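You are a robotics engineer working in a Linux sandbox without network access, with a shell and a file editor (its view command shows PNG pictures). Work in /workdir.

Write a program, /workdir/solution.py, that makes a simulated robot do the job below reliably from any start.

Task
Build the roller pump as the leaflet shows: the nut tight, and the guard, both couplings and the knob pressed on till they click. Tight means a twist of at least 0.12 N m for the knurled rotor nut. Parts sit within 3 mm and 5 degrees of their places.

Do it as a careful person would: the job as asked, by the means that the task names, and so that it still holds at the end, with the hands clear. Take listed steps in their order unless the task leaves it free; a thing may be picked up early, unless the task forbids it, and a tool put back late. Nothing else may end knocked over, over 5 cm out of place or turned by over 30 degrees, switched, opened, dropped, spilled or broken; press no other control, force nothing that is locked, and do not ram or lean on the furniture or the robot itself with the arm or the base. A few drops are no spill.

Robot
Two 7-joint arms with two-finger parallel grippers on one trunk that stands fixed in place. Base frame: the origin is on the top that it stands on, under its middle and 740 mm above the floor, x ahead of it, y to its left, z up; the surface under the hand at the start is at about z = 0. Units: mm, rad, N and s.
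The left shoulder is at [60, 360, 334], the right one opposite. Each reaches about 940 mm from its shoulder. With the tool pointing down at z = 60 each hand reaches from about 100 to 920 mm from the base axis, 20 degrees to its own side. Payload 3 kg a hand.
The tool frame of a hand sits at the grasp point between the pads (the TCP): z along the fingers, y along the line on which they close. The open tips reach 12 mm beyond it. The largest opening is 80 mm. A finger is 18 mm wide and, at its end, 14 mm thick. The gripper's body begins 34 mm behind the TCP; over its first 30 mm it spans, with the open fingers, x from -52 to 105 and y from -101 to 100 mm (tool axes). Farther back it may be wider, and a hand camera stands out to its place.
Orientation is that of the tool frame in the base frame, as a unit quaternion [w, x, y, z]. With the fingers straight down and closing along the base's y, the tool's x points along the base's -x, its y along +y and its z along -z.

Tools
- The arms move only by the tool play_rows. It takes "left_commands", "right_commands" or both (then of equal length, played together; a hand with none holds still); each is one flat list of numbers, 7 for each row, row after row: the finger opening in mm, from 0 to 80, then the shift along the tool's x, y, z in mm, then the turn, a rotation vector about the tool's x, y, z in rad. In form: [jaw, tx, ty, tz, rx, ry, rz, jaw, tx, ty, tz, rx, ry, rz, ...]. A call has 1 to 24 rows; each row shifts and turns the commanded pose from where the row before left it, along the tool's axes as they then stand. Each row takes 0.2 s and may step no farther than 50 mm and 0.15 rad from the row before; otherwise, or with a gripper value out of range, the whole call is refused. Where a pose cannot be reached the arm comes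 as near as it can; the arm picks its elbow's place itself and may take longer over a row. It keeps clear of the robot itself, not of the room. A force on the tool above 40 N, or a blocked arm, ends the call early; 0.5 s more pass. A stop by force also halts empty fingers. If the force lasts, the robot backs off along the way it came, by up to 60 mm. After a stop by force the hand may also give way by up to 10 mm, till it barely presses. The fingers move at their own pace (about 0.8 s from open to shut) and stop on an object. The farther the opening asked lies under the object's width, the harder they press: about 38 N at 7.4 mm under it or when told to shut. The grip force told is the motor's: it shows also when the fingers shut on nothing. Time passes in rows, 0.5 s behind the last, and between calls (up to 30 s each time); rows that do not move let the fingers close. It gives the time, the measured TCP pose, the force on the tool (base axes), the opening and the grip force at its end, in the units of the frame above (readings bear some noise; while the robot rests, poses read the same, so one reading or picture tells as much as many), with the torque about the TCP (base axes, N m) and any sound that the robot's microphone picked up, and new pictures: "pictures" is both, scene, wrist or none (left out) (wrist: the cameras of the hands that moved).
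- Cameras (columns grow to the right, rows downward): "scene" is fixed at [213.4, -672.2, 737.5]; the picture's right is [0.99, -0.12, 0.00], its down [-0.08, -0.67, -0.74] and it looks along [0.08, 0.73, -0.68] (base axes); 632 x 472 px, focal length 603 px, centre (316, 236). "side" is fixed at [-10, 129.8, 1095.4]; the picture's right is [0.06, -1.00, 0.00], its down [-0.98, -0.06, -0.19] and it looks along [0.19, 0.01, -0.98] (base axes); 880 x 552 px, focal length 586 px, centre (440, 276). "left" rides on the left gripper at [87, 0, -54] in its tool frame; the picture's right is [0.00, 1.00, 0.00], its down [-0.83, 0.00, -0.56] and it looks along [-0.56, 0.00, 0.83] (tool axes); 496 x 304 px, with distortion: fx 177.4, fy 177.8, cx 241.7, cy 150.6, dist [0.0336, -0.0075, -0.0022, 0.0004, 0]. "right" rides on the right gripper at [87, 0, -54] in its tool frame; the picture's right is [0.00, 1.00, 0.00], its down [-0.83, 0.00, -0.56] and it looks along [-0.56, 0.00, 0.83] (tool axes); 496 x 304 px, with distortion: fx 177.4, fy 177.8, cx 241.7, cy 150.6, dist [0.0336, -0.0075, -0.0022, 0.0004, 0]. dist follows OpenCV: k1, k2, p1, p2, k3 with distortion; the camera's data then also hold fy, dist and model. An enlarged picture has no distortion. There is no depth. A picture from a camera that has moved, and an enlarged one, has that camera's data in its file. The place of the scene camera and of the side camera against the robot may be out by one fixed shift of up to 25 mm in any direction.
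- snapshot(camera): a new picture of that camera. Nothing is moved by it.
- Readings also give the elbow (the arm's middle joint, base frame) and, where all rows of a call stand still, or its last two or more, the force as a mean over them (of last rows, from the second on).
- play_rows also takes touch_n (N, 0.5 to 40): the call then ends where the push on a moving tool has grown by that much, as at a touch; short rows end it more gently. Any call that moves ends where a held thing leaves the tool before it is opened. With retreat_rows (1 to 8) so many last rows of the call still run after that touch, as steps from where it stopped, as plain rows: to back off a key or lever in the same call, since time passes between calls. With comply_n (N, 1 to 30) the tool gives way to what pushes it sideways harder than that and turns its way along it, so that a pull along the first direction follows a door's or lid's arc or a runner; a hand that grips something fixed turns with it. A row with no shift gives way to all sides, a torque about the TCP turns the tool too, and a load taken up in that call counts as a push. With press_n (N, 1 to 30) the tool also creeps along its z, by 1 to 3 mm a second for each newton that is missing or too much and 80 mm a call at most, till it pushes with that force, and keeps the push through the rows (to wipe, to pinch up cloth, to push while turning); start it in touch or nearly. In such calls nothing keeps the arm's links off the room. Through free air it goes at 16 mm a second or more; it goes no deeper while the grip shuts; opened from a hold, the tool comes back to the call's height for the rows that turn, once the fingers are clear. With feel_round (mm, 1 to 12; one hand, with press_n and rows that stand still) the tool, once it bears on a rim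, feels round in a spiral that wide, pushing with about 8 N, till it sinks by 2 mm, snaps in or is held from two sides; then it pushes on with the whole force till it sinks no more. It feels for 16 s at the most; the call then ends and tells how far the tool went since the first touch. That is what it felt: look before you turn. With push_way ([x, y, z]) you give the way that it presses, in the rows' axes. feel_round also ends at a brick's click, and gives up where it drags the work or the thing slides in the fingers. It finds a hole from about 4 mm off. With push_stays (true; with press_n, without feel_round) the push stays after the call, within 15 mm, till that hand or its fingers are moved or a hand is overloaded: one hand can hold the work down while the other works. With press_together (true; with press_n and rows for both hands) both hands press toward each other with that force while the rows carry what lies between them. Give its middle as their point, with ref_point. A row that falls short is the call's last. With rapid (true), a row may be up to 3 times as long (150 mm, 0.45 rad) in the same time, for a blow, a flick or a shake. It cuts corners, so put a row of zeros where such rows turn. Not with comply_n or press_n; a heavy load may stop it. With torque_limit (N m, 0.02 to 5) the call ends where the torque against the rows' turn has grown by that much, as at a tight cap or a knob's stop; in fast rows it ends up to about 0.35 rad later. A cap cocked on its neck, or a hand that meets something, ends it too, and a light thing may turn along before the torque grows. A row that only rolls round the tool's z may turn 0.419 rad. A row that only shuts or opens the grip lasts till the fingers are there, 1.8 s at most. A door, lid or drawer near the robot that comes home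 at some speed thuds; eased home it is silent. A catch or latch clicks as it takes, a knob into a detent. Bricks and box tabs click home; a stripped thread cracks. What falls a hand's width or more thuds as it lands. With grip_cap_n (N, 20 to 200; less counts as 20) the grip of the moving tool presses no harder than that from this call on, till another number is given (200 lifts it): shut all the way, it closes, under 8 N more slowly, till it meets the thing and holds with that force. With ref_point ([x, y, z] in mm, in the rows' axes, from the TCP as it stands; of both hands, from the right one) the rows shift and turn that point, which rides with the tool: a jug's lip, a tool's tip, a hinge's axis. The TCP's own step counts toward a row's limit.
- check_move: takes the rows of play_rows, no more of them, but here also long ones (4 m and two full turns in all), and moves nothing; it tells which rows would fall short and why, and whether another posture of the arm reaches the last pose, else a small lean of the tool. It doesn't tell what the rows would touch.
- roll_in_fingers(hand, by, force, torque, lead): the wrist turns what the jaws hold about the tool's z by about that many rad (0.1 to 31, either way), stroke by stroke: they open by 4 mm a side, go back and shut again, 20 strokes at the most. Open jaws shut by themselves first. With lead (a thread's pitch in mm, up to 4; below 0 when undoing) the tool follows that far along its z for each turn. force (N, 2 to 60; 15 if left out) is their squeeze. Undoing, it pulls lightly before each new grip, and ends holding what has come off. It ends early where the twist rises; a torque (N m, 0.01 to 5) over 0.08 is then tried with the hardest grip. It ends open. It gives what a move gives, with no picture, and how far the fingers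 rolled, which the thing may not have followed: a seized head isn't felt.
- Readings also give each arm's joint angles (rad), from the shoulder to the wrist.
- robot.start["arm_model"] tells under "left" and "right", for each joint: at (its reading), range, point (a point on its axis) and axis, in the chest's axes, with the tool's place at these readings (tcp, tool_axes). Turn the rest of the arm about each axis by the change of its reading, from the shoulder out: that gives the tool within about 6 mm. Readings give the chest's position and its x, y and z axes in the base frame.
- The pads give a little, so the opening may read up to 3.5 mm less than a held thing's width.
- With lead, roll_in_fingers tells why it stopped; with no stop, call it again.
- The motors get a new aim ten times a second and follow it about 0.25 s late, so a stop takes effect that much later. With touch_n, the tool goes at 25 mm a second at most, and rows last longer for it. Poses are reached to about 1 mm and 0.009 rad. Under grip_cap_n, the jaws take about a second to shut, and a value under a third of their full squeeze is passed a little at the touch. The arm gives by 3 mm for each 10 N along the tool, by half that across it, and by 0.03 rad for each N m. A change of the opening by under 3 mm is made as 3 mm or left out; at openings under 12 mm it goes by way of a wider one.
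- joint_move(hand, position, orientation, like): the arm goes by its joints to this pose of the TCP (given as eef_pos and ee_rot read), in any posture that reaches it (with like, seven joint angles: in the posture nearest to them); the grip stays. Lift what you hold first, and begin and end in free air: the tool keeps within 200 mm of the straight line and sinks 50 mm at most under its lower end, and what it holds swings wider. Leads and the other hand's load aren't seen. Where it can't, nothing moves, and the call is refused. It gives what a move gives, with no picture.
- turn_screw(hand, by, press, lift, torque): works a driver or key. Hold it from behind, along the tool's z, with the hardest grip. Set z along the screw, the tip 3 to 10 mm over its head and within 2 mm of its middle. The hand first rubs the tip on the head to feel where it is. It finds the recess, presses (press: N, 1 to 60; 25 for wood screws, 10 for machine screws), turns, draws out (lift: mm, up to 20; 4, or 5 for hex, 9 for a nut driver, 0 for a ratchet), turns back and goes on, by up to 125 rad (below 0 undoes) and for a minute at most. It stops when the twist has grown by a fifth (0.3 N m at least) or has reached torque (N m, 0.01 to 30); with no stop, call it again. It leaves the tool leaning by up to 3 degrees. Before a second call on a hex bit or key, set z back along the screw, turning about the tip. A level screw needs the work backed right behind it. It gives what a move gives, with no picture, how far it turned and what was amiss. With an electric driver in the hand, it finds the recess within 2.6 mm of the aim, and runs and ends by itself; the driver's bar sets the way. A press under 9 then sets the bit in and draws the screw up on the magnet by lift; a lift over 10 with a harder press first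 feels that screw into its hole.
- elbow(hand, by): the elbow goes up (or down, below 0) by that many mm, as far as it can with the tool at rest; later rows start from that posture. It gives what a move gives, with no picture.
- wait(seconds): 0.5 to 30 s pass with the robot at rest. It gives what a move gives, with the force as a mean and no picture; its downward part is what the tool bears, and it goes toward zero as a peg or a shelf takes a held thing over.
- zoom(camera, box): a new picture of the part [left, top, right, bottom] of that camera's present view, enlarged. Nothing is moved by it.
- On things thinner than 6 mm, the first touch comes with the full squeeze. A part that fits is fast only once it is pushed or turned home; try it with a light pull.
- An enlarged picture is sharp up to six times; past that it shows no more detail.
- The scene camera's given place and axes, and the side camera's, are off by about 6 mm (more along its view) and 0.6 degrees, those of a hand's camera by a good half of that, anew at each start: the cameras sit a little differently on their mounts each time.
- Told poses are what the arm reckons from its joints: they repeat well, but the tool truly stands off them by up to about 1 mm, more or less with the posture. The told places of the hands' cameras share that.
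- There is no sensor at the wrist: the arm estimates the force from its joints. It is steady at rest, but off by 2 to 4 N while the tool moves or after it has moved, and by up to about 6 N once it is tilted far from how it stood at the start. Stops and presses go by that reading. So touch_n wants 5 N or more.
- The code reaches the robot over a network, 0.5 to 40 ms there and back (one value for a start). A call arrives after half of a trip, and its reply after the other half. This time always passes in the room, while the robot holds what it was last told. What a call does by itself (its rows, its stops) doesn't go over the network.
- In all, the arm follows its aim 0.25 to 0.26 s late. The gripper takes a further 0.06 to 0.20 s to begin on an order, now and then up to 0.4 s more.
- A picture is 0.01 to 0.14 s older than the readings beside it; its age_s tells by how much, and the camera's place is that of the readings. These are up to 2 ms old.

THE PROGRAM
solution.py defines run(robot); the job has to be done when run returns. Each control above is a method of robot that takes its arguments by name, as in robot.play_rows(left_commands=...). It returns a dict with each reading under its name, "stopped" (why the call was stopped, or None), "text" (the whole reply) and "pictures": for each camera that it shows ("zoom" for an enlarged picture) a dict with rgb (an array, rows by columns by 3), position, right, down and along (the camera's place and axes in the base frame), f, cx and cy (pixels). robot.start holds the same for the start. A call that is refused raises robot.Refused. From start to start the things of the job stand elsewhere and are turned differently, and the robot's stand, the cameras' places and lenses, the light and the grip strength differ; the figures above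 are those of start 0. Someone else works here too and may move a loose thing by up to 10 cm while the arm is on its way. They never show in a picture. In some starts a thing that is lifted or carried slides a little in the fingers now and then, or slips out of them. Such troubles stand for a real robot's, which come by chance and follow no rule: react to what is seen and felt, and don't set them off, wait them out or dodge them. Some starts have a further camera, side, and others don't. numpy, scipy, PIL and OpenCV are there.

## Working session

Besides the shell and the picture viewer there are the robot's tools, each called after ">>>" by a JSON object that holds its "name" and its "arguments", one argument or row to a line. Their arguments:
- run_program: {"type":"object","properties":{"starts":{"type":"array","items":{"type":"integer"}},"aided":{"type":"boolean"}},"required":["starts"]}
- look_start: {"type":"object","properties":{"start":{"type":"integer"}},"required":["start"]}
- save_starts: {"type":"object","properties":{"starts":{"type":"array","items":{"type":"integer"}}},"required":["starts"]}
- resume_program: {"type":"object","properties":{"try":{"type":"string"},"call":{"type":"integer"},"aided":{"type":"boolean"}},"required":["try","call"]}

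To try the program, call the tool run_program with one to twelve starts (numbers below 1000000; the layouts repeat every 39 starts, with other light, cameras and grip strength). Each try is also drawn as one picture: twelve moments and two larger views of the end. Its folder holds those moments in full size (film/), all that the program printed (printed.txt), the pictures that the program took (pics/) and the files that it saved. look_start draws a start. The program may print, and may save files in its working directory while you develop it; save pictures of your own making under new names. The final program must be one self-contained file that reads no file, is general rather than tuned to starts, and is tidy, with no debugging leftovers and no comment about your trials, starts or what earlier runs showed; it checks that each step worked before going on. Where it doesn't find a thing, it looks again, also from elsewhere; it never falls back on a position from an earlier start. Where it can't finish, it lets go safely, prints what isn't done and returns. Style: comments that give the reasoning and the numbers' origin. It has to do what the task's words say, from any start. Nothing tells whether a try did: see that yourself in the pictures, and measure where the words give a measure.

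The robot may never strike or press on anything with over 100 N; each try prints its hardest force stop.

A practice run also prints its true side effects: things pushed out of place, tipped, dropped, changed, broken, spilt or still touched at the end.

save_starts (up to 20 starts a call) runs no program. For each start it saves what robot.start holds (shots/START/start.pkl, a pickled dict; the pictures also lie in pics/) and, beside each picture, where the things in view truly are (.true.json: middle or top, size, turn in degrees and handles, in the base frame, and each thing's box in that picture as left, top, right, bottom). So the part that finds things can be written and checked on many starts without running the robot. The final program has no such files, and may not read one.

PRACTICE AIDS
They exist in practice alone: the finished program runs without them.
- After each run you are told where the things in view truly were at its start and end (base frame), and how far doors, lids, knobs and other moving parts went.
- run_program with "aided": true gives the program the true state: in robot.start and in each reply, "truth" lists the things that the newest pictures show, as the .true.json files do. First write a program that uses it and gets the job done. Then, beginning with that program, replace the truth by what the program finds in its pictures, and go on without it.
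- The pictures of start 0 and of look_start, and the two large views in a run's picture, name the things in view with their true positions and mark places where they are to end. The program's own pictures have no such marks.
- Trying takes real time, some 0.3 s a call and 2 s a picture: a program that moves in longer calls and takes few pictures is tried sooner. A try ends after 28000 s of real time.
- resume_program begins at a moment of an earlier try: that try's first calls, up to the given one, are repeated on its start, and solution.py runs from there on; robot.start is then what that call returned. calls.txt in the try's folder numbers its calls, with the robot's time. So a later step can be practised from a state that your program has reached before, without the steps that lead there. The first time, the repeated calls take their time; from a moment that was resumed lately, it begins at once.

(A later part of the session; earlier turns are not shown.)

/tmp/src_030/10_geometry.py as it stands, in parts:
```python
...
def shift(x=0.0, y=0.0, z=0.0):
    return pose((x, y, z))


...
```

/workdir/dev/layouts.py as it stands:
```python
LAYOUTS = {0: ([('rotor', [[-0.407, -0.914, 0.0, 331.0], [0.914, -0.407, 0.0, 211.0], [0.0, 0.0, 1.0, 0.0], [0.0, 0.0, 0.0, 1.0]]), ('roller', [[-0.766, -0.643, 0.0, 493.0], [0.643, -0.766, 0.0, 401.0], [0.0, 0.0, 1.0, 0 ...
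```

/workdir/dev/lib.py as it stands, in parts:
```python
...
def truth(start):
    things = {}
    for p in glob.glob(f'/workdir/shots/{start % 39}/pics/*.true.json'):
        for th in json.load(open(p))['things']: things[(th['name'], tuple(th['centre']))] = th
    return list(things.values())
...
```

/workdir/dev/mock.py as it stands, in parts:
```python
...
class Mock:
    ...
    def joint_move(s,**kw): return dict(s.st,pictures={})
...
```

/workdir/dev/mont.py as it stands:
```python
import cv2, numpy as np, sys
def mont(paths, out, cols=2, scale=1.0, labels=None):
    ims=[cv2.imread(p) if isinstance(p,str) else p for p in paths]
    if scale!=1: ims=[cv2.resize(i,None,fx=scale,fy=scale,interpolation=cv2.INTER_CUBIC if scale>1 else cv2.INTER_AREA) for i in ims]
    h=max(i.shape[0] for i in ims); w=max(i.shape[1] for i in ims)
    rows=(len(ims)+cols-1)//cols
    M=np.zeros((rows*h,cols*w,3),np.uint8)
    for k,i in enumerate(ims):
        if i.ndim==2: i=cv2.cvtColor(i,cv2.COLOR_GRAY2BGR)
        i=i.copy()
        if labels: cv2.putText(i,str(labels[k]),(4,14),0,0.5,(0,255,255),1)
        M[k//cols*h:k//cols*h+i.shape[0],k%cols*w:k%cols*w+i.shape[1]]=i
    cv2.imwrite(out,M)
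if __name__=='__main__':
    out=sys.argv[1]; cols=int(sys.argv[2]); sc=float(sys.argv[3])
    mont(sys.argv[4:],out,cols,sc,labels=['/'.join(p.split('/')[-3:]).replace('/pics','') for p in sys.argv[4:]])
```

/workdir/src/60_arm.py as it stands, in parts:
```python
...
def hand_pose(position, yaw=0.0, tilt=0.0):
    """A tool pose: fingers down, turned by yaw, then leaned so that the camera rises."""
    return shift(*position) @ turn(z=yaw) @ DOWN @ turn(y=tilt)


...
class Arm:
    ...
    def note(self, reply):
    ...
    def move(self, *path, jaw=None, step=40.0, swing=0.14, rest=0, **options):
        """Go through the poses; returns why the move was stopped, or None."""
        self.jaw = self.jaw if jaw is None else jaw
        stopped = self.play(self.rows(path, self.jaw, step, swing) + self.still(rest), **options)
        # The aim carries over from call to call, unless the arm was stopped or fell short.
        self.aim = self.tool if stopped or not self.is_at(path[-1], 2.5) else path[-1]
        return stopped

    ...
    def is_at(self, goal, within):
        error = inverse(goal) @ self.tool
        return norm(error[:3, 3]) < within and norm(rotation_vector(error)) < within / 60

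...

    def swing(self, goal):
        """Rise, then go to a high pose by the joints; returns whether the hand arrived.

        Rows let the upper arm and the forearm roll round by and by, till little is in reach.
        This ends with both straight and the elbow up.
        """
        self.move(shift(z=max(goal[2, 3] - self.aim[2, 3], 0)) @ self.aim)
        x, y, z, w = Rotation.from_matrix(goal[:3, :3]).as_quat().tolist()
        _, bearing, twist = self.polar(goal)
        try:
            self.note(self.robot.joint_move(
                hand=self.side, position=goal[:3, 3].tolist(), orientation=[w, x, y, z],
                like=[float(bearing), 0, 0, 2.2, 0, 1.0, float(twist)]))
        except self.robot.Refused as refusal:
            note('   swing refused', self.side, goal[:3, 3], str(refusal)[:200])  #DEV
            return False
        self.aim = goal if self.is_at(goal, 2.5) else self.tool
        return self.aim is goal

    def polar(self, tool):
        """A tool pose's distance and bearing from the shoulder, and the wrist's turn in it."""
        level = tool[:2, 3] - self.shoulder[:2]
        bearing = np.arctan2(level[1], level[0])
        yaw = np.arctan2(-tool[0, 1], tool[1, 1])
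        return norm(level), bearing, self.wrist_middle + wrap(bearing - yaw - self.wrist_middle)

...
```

```bash
cd /workdir && cat dev/build.py dev/dump.py dev/resume.py dev/lib.py dev/offline.py dev/x_plans.py dev/mock.py; cat dev/x_hard.py; ls runs | tail -30
```

```text
"""build.py final | build.py dev [extra files...] -> solution.py"""
import sys, glob, re
mode=sys.argv[1]; out=''
for f in sorted(glob.glob('/workdir/src/*.py')):
    for line in open(f):
        if '#DEV' in line:
            code,repl=line.split('#DEV',1); ind=re.match(r' *',code).group()
            if mode=='final' or repl.strip():
                if repl.strip(): out+=ind+repl.strip()+'\n'
                continue
        out+=line
if mode!='final':
    for f in ['/workdir/dev/dump.py']+sys.argv[2:]: out+='\n'+open(f).read()
open('/workdir/solution.py','w').write(out.rstrip('\n')+'\n')
import symtable, builtins, ast
top=symtable.symtable(out,'solution.py','exec'); known={s.get_name() for s in top.get_symbols() if s.is_assigned() or s.is_imported() or s.is_namespace()}|set(dir(builtins))
used=set()
def walk(t):
    for s in t.get_symbols():
        if s.is_referenced() and (t is top or s.is_global()):
            used.add(s.get_name())
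            if s.get_name() not in known: print('UNDEFINED',s.get_name(),'in',t.get_name())
    for c in t.get_children(): walk(c)
walk(top)
tree=ast.parse(out); attrs={n.attr for n in ast.walk(tree) if isinstance(n,ast.Attribute) and isinstance(n.ctx,ast.Load)}
defs={n.name for n in ast.walk(tree) if isinstance(n,ast.FunctionDef)}|{n.attr for n in ast.walk(tree) if isinstance(n,ast.Attribute) and isinstance(n.ctx,ast.Store)}|{n.target.id for n in ast.walk(tree) if isinstance(n,ast.AnnAssign)}
for n in ast.walk(tree):
    if isinstance(n,ast.Attribute) and isinstance(n.value,ast.Name) and n.value.id in('self','arm','bench','view','kind','thing') and n.attr not in defs: print('NO ATTRIBUTE',n.value.id,n.attr,n.lineno)
if mode=='final':
    print('unused:',sorted((known-set(dir(builtins))-used-{'run'})|{d for d in defs if d not in attrs and d not in used and not d.startswith('__') and d!='run'}))
    print('long lines:',[i+1 for i,l in enumerate(out.split('\n')) if len(l)>100], 'lines',out.count('\n'))
import pickle, time, os
np.set_printoptions(precision=2, suppress=True, linewidth=200)
_DUMPS = [0]; TAG = ['']; _T0 = time.time(); STATE = {}
def DUMP(arm, view, picture, **extra):
    _DUMPS[0] += 1
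    pickle.dump(dict(picture=picture, tool=view.tool, mount=arm.camera.mount, told=arm.camera.told, side=arm.side, width=arm.width, tag=TAG[0], joints=arm.joints, **STATE, **extra), open(f'v{_DUMPS[0]:03d}.pkl', 'wb'))
    view.number = _DUMPS[0]
def note(*args):
    args = [f'{a:.2f}' if isinstance(a, float) else a for a in args]
    with open('log.txt', 'a') as f: print(f'[{time.time() - _T0:.0f}s v{_DUMPS[0]}]', *args, file=f)
def SHORT(text):
    return ' | '.join(l.strip() for l in text.split('\n') if l.strip() and not l.startswith(('left_', 'right_', 'chest', 'clock')))[:420]
import re as _re
def SHORT(text):
    text = _re.sub(r"(left|right) joints allow a turn[^\n]*", '', text)
    text = _re.sub(r"stops so far[^\n]*", '', text)
    text = _re.sub(r"; the commanded pose [^\n]*", '', text).replace('the force on the tool changed by as much as was asked', 'touch').replace('stopped in row', 'stop')
    return ' | '.join(l.strip() for l in text.split('\n') if l.strip() and not l.startswith(('left_', 'right_', 'chest', 'clock')))[:300]
class Proxy:
    def __init__(self, robot):
        self._robot, self.calls, self.start, self.Refused = robot, 0, robot.start, robot.Refused
    def __getattr__(self, name):
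        def call(**kw):
            self.calls += 1
            reply = getattr(self._robot, name)(**kw)
            text = SHORT(reply['text'])
            if name not in ('zoom', 'check_move', 'snapshot') and text:
                side = kw.get('hand') or ('left' if 'left_commands' in kw else 'right')
                note(f'    #{self.calls}', name, reply.get(side + '_eef_pos'), text)
            if name == 'check_move' and STATE.get('why') and 'fall short' in text: note('    check', text)
            return reply
        return call
def CHECKPOINT(job, k):
    things = lambda ts: [(t.kind.name, t.place, t.score) for t in ts]
    state = dict(calls=job.robot.calls, k=k, fixed=[p for _, p in job.fixed], base=[job.base[a] for a in job.arms], loose=things(job.loose), built=things(job.built), bare=job.bare, busy=job.busy and job.busy.side,
                 arms=[dict(mount=a.camera.mount, told=a.camera.told, aim=a.aim, jaw=a.jaw) for a in job.arms], start=job.robot.start and {
                     **{n: v for n, v in job.robot.start.items() if n != 'pictures'}, 'pictures': {s: {**job.robot.start['pictures'][s], 'rgb': np.zeros((304, 496, 0))} for s in ('left', 'right')}})
    pickle.dump(state, open(f'state{k:02d}.pkl', 'wb'))
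def RESTORE(robot, blob):
    import base64
    state = pickle.loads(base64.b64decode(blob)); proxy = Proxy(robot); proxy.start = state['start']; proxy.calls = state['calls']
    job = Job(proxy); kinds = {k.name: k for k in [base, *PARTS]}
    reply = proxy.wait(seconds=0.5)
    job.fixed = [(LEAFLET, p) for p in state['fixed']]
    job.loose, job.built = ([Thing(kinds[n], p, s) for n, p, s in state[key]] for key in ('loose', 'built'))
    for arm, b, a in zip(job.arms, state['base'], state['arms']):
        job.base[arm] = b; arm.note(reply); arm.camera.mount, arm.camera.told, arm.aim, arm.jaw = a['mount'], a['told'], a['aim'], a['jaw']
    job.bare = state.get('bare'); job.busy = next((a for a in job.arms if a.side == state.get('busy')), None)
    return job, state['k']
"""resume.py RUN STEP [extra run file]: build solution.py to go on from that step; prints the call number."""
import sys, pickle, base64, subprocess
run, k = sys.argv[1], int(sys.argv[2])
blob = open(f'/workdir/runs/{run}/state{k:02d}.pkl', 'rb').read()
open('/tmp/_resume.py', 'w').write(f'BLOB = {base64.b64encode(blob)!r}\n' + '''
def run(robot):
    job, k = RESTORE(robot, BLOB)
    try:
        for j in range(k, len(STEPS)):
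            CHECKPOINT(job, j)
            job.carry_out(STEPS[j])
    except Unfinished as reason:
        print(reason)
    job.use(None)
''')
subprocess.run(['python3', '/workdir/dev/build.py', 'dev', '/tmp/_resume.py', *sys.argv[3:]])
print('try', run, 'call', pickle.loads(blob)['calls'])
"""Loads the program's own code for offline use, plus helpers."""
import sys, glob, pickle, json, os, time, subprocess
import numpy as np, cv2
np.set_printoptions(precision=2, suppress=True, linewidth=200)
sys.path.insert(0, '/workdir/dev')
from mont import mont
_src = ''
import re
for _f in sorted(glob.glob('/workdir/src/*.py')):
    _t = ''
    for _l in open(_f):
        if '#DEV' in _l:
            _c, _r = _l.split('#DEV', 1)
            _l = re.match(r' *', _c).group() + (_r.strip() or 'pass') + '\n'
        _t += _l
    exec(compile(_t, _f, 'exec'))
class Cam: pass
def load(path, camera=None):
    d = pickle.load(open(path, 'rb'))
    if camera is None:
        camera = Cam(); camera.mount = d['mount'].copy(); camera.told = d['told']
    v = View(d['picture'], d['tool'], camera, [(fingers(d['width']), d['tool'])]); v.d = d; v.path = path
    return v
def loadrun(run, tag=None, side=None):
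    out = []
    for p in sorted(glob.glob(f'/workdir/runs/{run}/v*.pkl')):
        v = load(p)
        if (tag is None or tag in v.d['tag']) and side in (None, v.d['side']): out.append(v)
    return out
def truth(start):
    things = {}
    for p in glob.glob(f'/workdir/shots/{start % 39}/pics/*.true.json'):
        for th in json.load(open(p))['things']: things[(th['name'], tuple(th['centre']))] = th
    return list(things.values())
def bgr(v): return v.rgb[:, :, ::-1].copy()
def draw(v, solids, place, im=None, scene=(), colour=(0, 255, 0), scale=1):
    if im is None:
        im = bgr(v)
        if scale != 1: im = cv2.resize(im, None, fx=scale, fy=scale, interpolation=cv2.INTER_CUBIC)
    P, _ = v.edges(solids, place, scene)
    for u in (v.project(P) + 0.5) * scale - 0.5: cv2.circle(im, tuple(np.round(u * 16).astype(int)), 10, colour, -1, cv2.LINE_AA, 4)
    return im
"""exec: a Job from the truth of a start, with a robot that reaches everything."""
exec(open('/workdir/dev/lib.py').read())
from mock import Mock
NAMES = {'pump rotor': rotor, 'nylon roller': roller, 'rotor plate': plate, 'knurled rotor nut': nut, 'hose cassette': cassette, 'rotor guard': guard,
         'speed knob': knob, 'inlet coupling': inlet, 'outlet coupling': outlet}
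def true_things(start):
    out = []
    for th in truth(start):
        k = NAMES.get(th['name'])
        if not k: continue
        x, y, z = th['centre']; p = upright(x, y, 0, np.radians(th['yaw']))
        if k is cassette: p = p @ shift(-13)
        if k in (inlet, outlet): p = p @ shift(-4.5) @ k.rests[0]
        out.append(Thing(k, p))
    return out
def true_leaflets(start):
    return [(LEAFLET, upright(*th['centre'][:2], 0, np.radians(th['yaw'] + 90)) @ shift(-96) @ LEAFLET_LEAN) for th in truth(start) if 'leaflet' in th['name']]
def restore(run, k):
    state = pickle.load(open(f'/workdir/runs/{run}/state{k:02d}.pkl', 'rb')); job = Job(Mock(int(run.split('start')[1]) % 39)); kinds = {k.name: k for k in [base, *PARTS]}
    job.fixed = [(LEAFLET, p) for p in state['fixed']]
    job.loose, job.built = ([Thing(kinds[n], p, s) for n, p, s in state[key]] for key in ('loose', 'built'))
    for arm, b, a in zip(job.arms, state['base'], state['arms']):
        job.base[arm] = b; arm.camera.mount, arm.camera.told, arm.aim, arm.jaw = a['mount'], a['told'], a['aim'], a['jaw']
    job.bare = state.get('bare')
    return job
def plan_layouts(job, which):
    for arm in job.arms: arm.swing(parking(arm))
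    kinds = {k.name: k for k in PARTS}; global note
    real, last = note, []
    note = lambda *a: (last.append(a), real(*a) if 'refused' in a[0] else 0)
    P = job.floor.reshape(-1, 3)
    job.bare = np.minimum(gap(ROBOT, P + 4 * UP), 300).reshape(job.floor.shape[:2])
    class Done(Exception): pass
    for s in which:
        things, leaflets, (x, y) = LAYOUTS[s]
        job.loose = [Thing(kinds[n], np.array(p)) for n, p in things]; job.fixed = [(LEAFLET, np.array(p)) for p in leaflets]
        job.base = {a: upright(x, y, 46, -np.pi / 2) for a in job.arms}; job.built = [Thing(base, pose())]; line = []
        for step in STEPS:
            cands = [t for t in job.loose if t.kind is step.kind]
            if cands:
                thing = cands[0]; t0 = time.time(); where = f'{step.kind.name[:3]}({thing.middle[0]:.0f},{thing.middle[1]:.0f})'
                if not job.direct_plan(thing, step):
                    def pick(plan): raise Done(plan)
                    job.pick = pick
                    try: job.fetch(thing)
                    except Done as d:
                        p = d.args[0]; tilt = np.arcsin((thing.place @ p.grip.tool)[2, 0])
                        line.append(f'{where} {p.arm.side[0]} w{p.grip.width:.0f}{"R" * p.grip.rough} t{tilt:.2f} g{p.grip.cost:.1f} k{last[-1][2]}' + ' TIP' * bool(abs(lean(p.goal) - lean(thing.place)) > 0.5))
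                    except Mishap: line.append(f'{where} FAIL {last[-1][1]}')
                job.loose.remove(thing)
            job.built.append(Thing(step.kind, job.part_of_pump(step.host).place @ shift(*step.seat)))
        real(s, '; '.join(line))
def run(robot):
    job = Job(Proxy(robot))
    k = [425, 644, 616, 621].index(int(robot.start['left_eef_pos'][0]))
    plan_layouts(job, STATE.get('which', range(39))[k::STATE.get('ways', 4)])
"""Smoke test: perfect motion, blank pictures."""
import pickle, numpy as np, runpy, os, sys, tempfile
from scipy.spatial.transform import Rotation as Rot
class Refused(Exception): pass
class Mock:
    Refused=Refused
    def __init__(s,n=0):
        s.start=pickle.load(open(f'/workdir/shots/{n}/start.pkl','rb')); s.st={k:v for k,v in s.start.items() if k!='pictures'}; s.n=0
        import json; s.start['truth']=json.load(open(f'/workdir/shots/{n}/pics/000_side.true.json'))['things']
    def R(s,h): w,x,y,z=s.st[h+'_ee_rot']; return Rot.from_quat([x,y,z,w]).as_matrix()
    def play_rows(s,pictures='none',**kw):
        s.n+=1
        for h in('left','right'):
            if h+'_commands' in kw:
                rows=np.reshape(kw[h+'_commands'],(-1,7)); assert 1<=len(rows)<=24
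                p=np.array(s.st[h+'_eef_pos']); R=s.R(h)
                for r in rows:
                    assert np.linalg.norm(r[1:4])<=50 and (np.linalg.norm(r[4:])<=0.15 or abs(r[4])+abs(r[5])<1e-9 and abs(r[6])<=0.419) and 0<=r[0]<=80,r
                    p=p+R@r[1:4]; R=R@Rot.from_rotvec(r[4:]).as_matrix()
                q=Rot.from_matrix(R).as_quat(); s.st[h+'_eef_pos']=list(p); s.st[h+'_ee_rot']=[q[3],*q[:3]]; s.st[h+'_gripper_width']=rows[-1,0]
        return dict(s.st,pictures={})
    def check_move(s,**kw): return dict(text='every row is in reach')
    def joint_move(s,**kw): return dict(s.st,pictures={})
    def wait(s,**kw): return dict(s.st,pictures={})
    def zoom(s,camera,box):
        assert 0<=box[0]<box[2]<=496 and 0<=box[1]<box[3]<=304,box
        R=s.R(camera); k=496/(box[2]-box[0])
        return dict(pictures=dict(zoom=dict(rgb=np.random.randint(100,104,(305,496,3)).astype(np.uint8),position=s.st[camera+'_eef_pos']+R@[87,0,-54],right=R@[0,1,0],down=R@[-.827,0,-.562],along=R@[-.562,0,.827],f=177*k,cx=(242-box[0])*k,cy=(151-box[1])*k)))
if __name__=='__main__':
    g=runpy.run_path('/workdir/solution.py'); os.chdir(tempfile.mkdtemp()); m=Mock(int(sys.argv[1]) if sys.argv[1:] else 0); g['run'](m); print('mock ok',m.n)
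def run(robot):
    job = Job(robot)
    for arm in job.arms: arm.untwist(parking(arm))
    def text(arm, path, jaw):
        try: return robot.check_move(**arm.commands(arm.rows(path, jaw, 1000, 3)))['text']
        except robot.Refused as e: return 'fall short refused no posture'
    for x, y in [(146, 272), (11, 256), (175, -362)]:
        b = np.arctan2(y - 360 * np.sign(y), x - 60)
        for arm in job.arms:
            lines = []
            for tilt in (-0.5, -0.35, 0.7, 0.85, 1.0, 1.15):
                line = ''
                for d in np.radians(np.arange(-75, 76, 15)):
                    res = ' . '
                    for off in (25, 20, 15, 10, 5, 0):
                        take = shift(off * np.cos(b + d), off * np.sin(b + d)) @ grip_pose((x, y, 1.4), b + d + np.pi * (tilt < 0), tilt)
                        t = text(arm, arm.way(arm.aim, hover(take), 0) + [shift(z=35) @ take, take], 30)
                        if 'fall short' not in t: res = f'{off:2d} '
                        elif 'no clear posture' not in t and 'no posture' not in t: res = f'{off:2d}o'
                        else: break
                    line += res + ' '
                if line.strip(' .'): lines.append(f'{tilt:5.2f} |{line}|')
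            note(x, y, arm.side, '\n' + '\n'.join(lines))
012_start9
013_start15
014_start15
015_start12
015_start7
016_start18
016_start37
017_start37
018_start37
019_start37
020_start37
021_start18
022_start18
023_start18
024_start18
024_start37
025_start18
026_start18
027_start37
028_start8
029_start8
030_start40
030_start45
030_start46
030_start50
031_start45
032_start0
032_start1
032_start2
032_start3
```

```bash
cd /workdir && cat dev/mk_layouts.py && python3 - <<'E'
exec(open('dev/offline.py').read())
exec(open('dev/layouts.py').read())
for s in (8,20,30,37,38):
    print(s, LAYOUTS[s][2], [(n[:3], np.round(np.array(p)[:2,3])) for n,p in LAYOUTS[s][0]])
    print([ (t['name'],t['centre']) for t in truth(s) if 'pump' in t['name'] or 'base' in t['name']])
E
python3 dev/mont.py /tmp/m.png 2 0.7 shots/30/pics/000_side.png shots/38/pics/000_side.png shots/37/pics/000_side.png shots/20/pics/000_side.png
```

```text
exec(open('/workdir/dev/offline.py').read())
L={}
for s in range(39):
    st=pickle.load(open(f'/workdir/shots/{s}/start.pkl','rb')); th=true_things(s); lf=true_leaflets(s)
    sc=[(t.kind.solids,t.place) for t in th]; pts=grid((-68,-56),(112,56),12,5).reshape(-1,3); best=(-9,None)
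    P=grid((180,-330),(340,250),4,46).reshape(-1,3); merit=np.zeros(len(P))
    ang=np.linspace(0,2*np.pi,24,endpoint=False); ring=lambda r,z: np.column_stack([r*np.cos(ang),r*np.sin(ang),np.full(24,z)])
    for name in ('scene','side'):
        if name not in st['pictures']: continue
        pic=st['pictures'][name]; c=Cam(); c.mount=pose(); v=View(pic,pose(pic['position'],picture_axes(pic)),c)
        f=lambda r,z: v.sample(v.lab[...,0],v.project(P[:,None]+ring(r,z)))
        m=np.median(np.minimum(f(32,0),f(50,0))-f(40,3),1); k=m.argmax()
        if m[k]>best[0]: best=(m[k],P[k],name)
    g=gap(sc,apply(upright(*best[1][:2],0,-np.pi/2),pts)).min()
    L[s]=([(t.kind.name,t.place.round(3).tolist()) for t in th],[p.round(3).tolist() for _,p in lf],best[1][:2].tolist())
    print(s,best[1][:2].astype(int),round(best[0]),best[2][:2],round(g),end=' | ')
open('/workdir/dev/layouts.py','w').write('LAYOUTS = '+repr(L)+'\n')
8 [180.0, -54.0] [('rot', array([161.,  52.])), ('rol', array([254.,  33.])), ('rol', array([278., -81.])), ('rol', array([252., 309.])), ('rol', array([291., 181.])), ('pla', array([361., 225.])), ('cas', array([ 305., -204.])), ('nut', array([ 11., 256.])), ('gua', array([ 202., -531.])), ('inl', array([ 308., -394.])), ('out', array([293.,  77.])), ('kno', array([  40., -229.]))]
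[('pump rotor', [161.0, 52.0, 16.0]), ('pump leaflet', [521.0, -116.0, 133.0])]
20 [276.0, 174.0] [('rot', array([163.,  76.])), ('rol', array([348., 477.])), ('rol', array([178., 201.])), ('rol', array([ 95., 197.])), ('rol', array([375., 233.])), ('pla', array([191., 371.])), ('cas', array([303., 369.])), ('nut', array([425., 413.])), ('gua', array([ 214., -107.])), ('inl', array([184., 239.])), ('out', array([ 289., -234.])), ('kno', array([ 488., -178.]))]
[('pump rotor', [163.0, 76.0, 16.0]), ('pump leaflet', [574.0, 199.0, 133.0])]
30 [268.0, -62.0] [('rot', array([102., 172.])), ('rol', array([ 328., -155.])), ('rol', array([ 242., -173.])), ('rol', array([449., 230.])), ('rol', array([185., 311.])), ('pla', array([414., 154.])), ('cas', array([423., -84.])), ('nut', array([398., 235.])), ('gua', array([ 218., -266.])), ('inl', array([ 318., -218.])), ('out', array([402.,  42.])), ('kno', array([ 156., -102.]))]
[('pump rotor', [102.0, 172.0, 16.0]), ('pump leaflet', [597.0, -10.0, 133.0])]
37 [264.0, -46.0] [('rot', array([345., 226.])), ('rol', array([457., 356.])), ('rol', array([412.,  54.])), ('rol', array([458., 288.])), ('rol', array([219., 104.])), ('pla', array([305., 313.])), ('cas', array([422., -39.])), ('nut', array([336.,  89.])), ('gua', array([ 396., -255.])), ('inl', array([ 340., -396.])), ('out', array([ 220., -163.])), ('kno', array([ 440., -154.]))]
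[('pump rotor', [345.0, 226.0, 16.0]), ('pump leaflet', [598.0, 28.0, 133.0])]
38 [304.0, -30.0] [('rot', array([ 93., -37.])), ('rol', array([170.,  23.])), ('rol', array([ 369., -103.])), ('rol', array([328., 114.])), ('rol', array([112., 207.])), ('pla', array([319., 253.])), ('cas', array([453., -61.])), ('nut', array([472.,  89.])), ('gua', array([ 235., -237.])), ('inl', array([ 511., -348.])), ('out', array([ 347., -321.])), ('kno', array([ 433., -165.]))]
[('pump rotor', [93.0, -37.0, 16.0]), ('pump leaflet', [619.0, -63.0, 133.0])]
```

View /tmp/m.png

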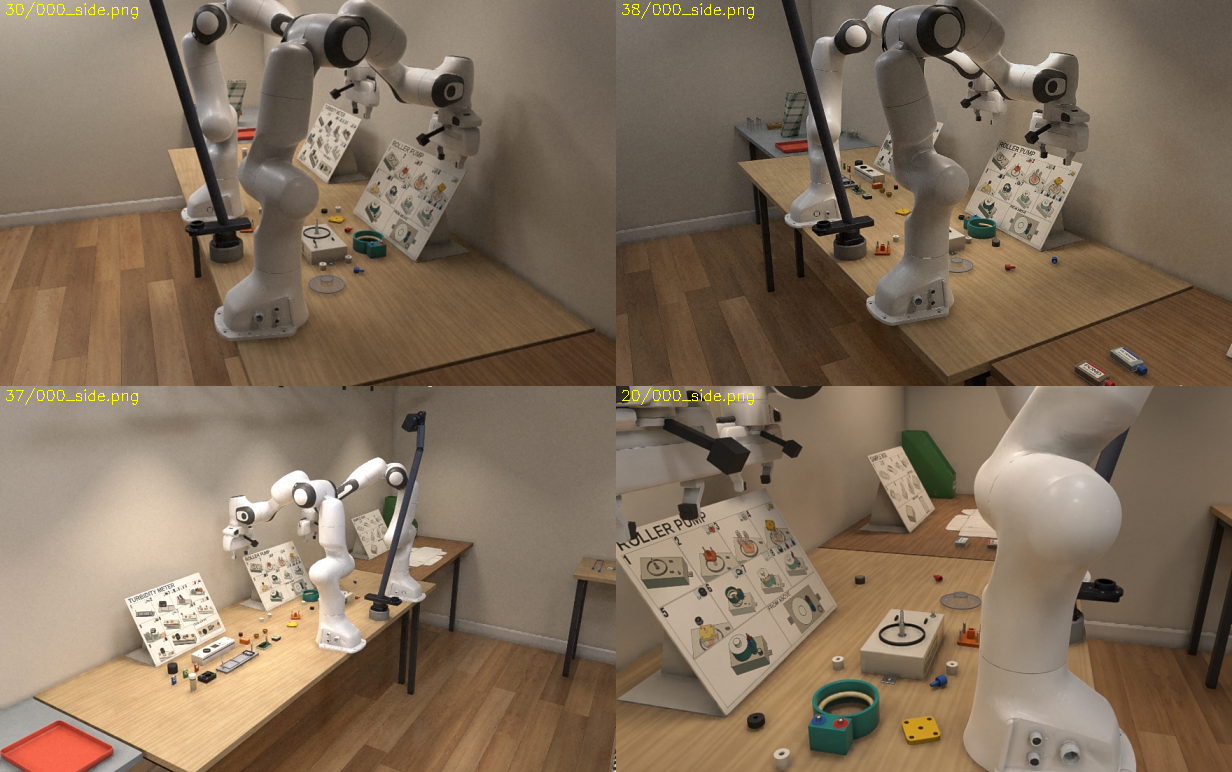

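```bash
cd /workdir && python3 - <<'E'
p='src/60_arm.py'; s=open(p).read()
old=s[s.index('    def swing(self, goal):'):s.index('    def polar(self, tool):')]
new='''    def by_joints(self, goal):
        """Go to a pose with the elbow up and the arm untwisted; returns whether the hand arrived."""
        x, y, z, w = Rotation.from_matrix(goal[:3, :3]).as_quat().tolist()
        _, bearing, twist = self.polar(goal)
        try:
            self.note(self.robot.joint_move(
                hand=self.side, position=goal[:3, 3].tolist(), orientation=[w, x, y, z],
                like=[float(bearing), 0, 0, 2.2, 0, 1.0, float(twist)]))
        except self.robot.Refused as refusal:
            note('   swing refused', self.side, goal[:3, 3], str(refusal)[:200])  #DEV
            return False
        self.aim = goal if self.is_at(goal, 2.5) else self.tool
        return self.aim is goal

    def swing(self, goal):
        """Rise, then go to a high pose in a fresh posture; returns whether the hand arrived.

        Rows let the upper arm and the forearm roll round by and by, till little is in reach.
        A move by the joints has to keep near a straight line, so a wide one goes in two halves.
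        """
        self.move(shift(z=max(goal[2, 3] - self.aim[2, 3], 0)) @ self.aim)
        ahead = hand_pose((self.shoulder[0] + 370, self.shoulder[1], goal[2, 3]))
        return self.by_joints(goal) or self.by_joints(ahead) and self.by_joints(goal)

'''
open(p,'w').write(s.replace(old,new))
E
python3 dev/build.py dev && timeout 300 python3 dev/mock.py 2>&1 | tail -5
```

```text
              ~~~~~~~~~~~~~~~^^^^^^^^^^^^^^^^^^^^^^^^^^^
  File "/workdir/solution.py", line 1790, in call
    text = SHORT(reply['text'])
                 ~~~~~^^^^^^^^
KeyError: 'text'
```

```bash
cd /workdir && sed -i "s/return dict(s.st,pictures={})/return dict(s.st,pictures={},text='',stopped=None)/; s/return dict(pictures=dict(zoom=/return dict(text='',pictures=dict(zoom=/" dev/mock.py && timeout 500 python3 dev/mock.py 2>&1 | tail -5; nproc; free -g | head -2
```

```text
Stopped, since the pump's base was not found. Not fitted: rotor, roller, roller, roller, roller, plate, nut, cassette, guard, knob, outlet coupling, inlet coupling.
mock ok 33
2
               total        used        free      shared  buff/cache   available
Mem:               3           0           3           0           0           3
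```

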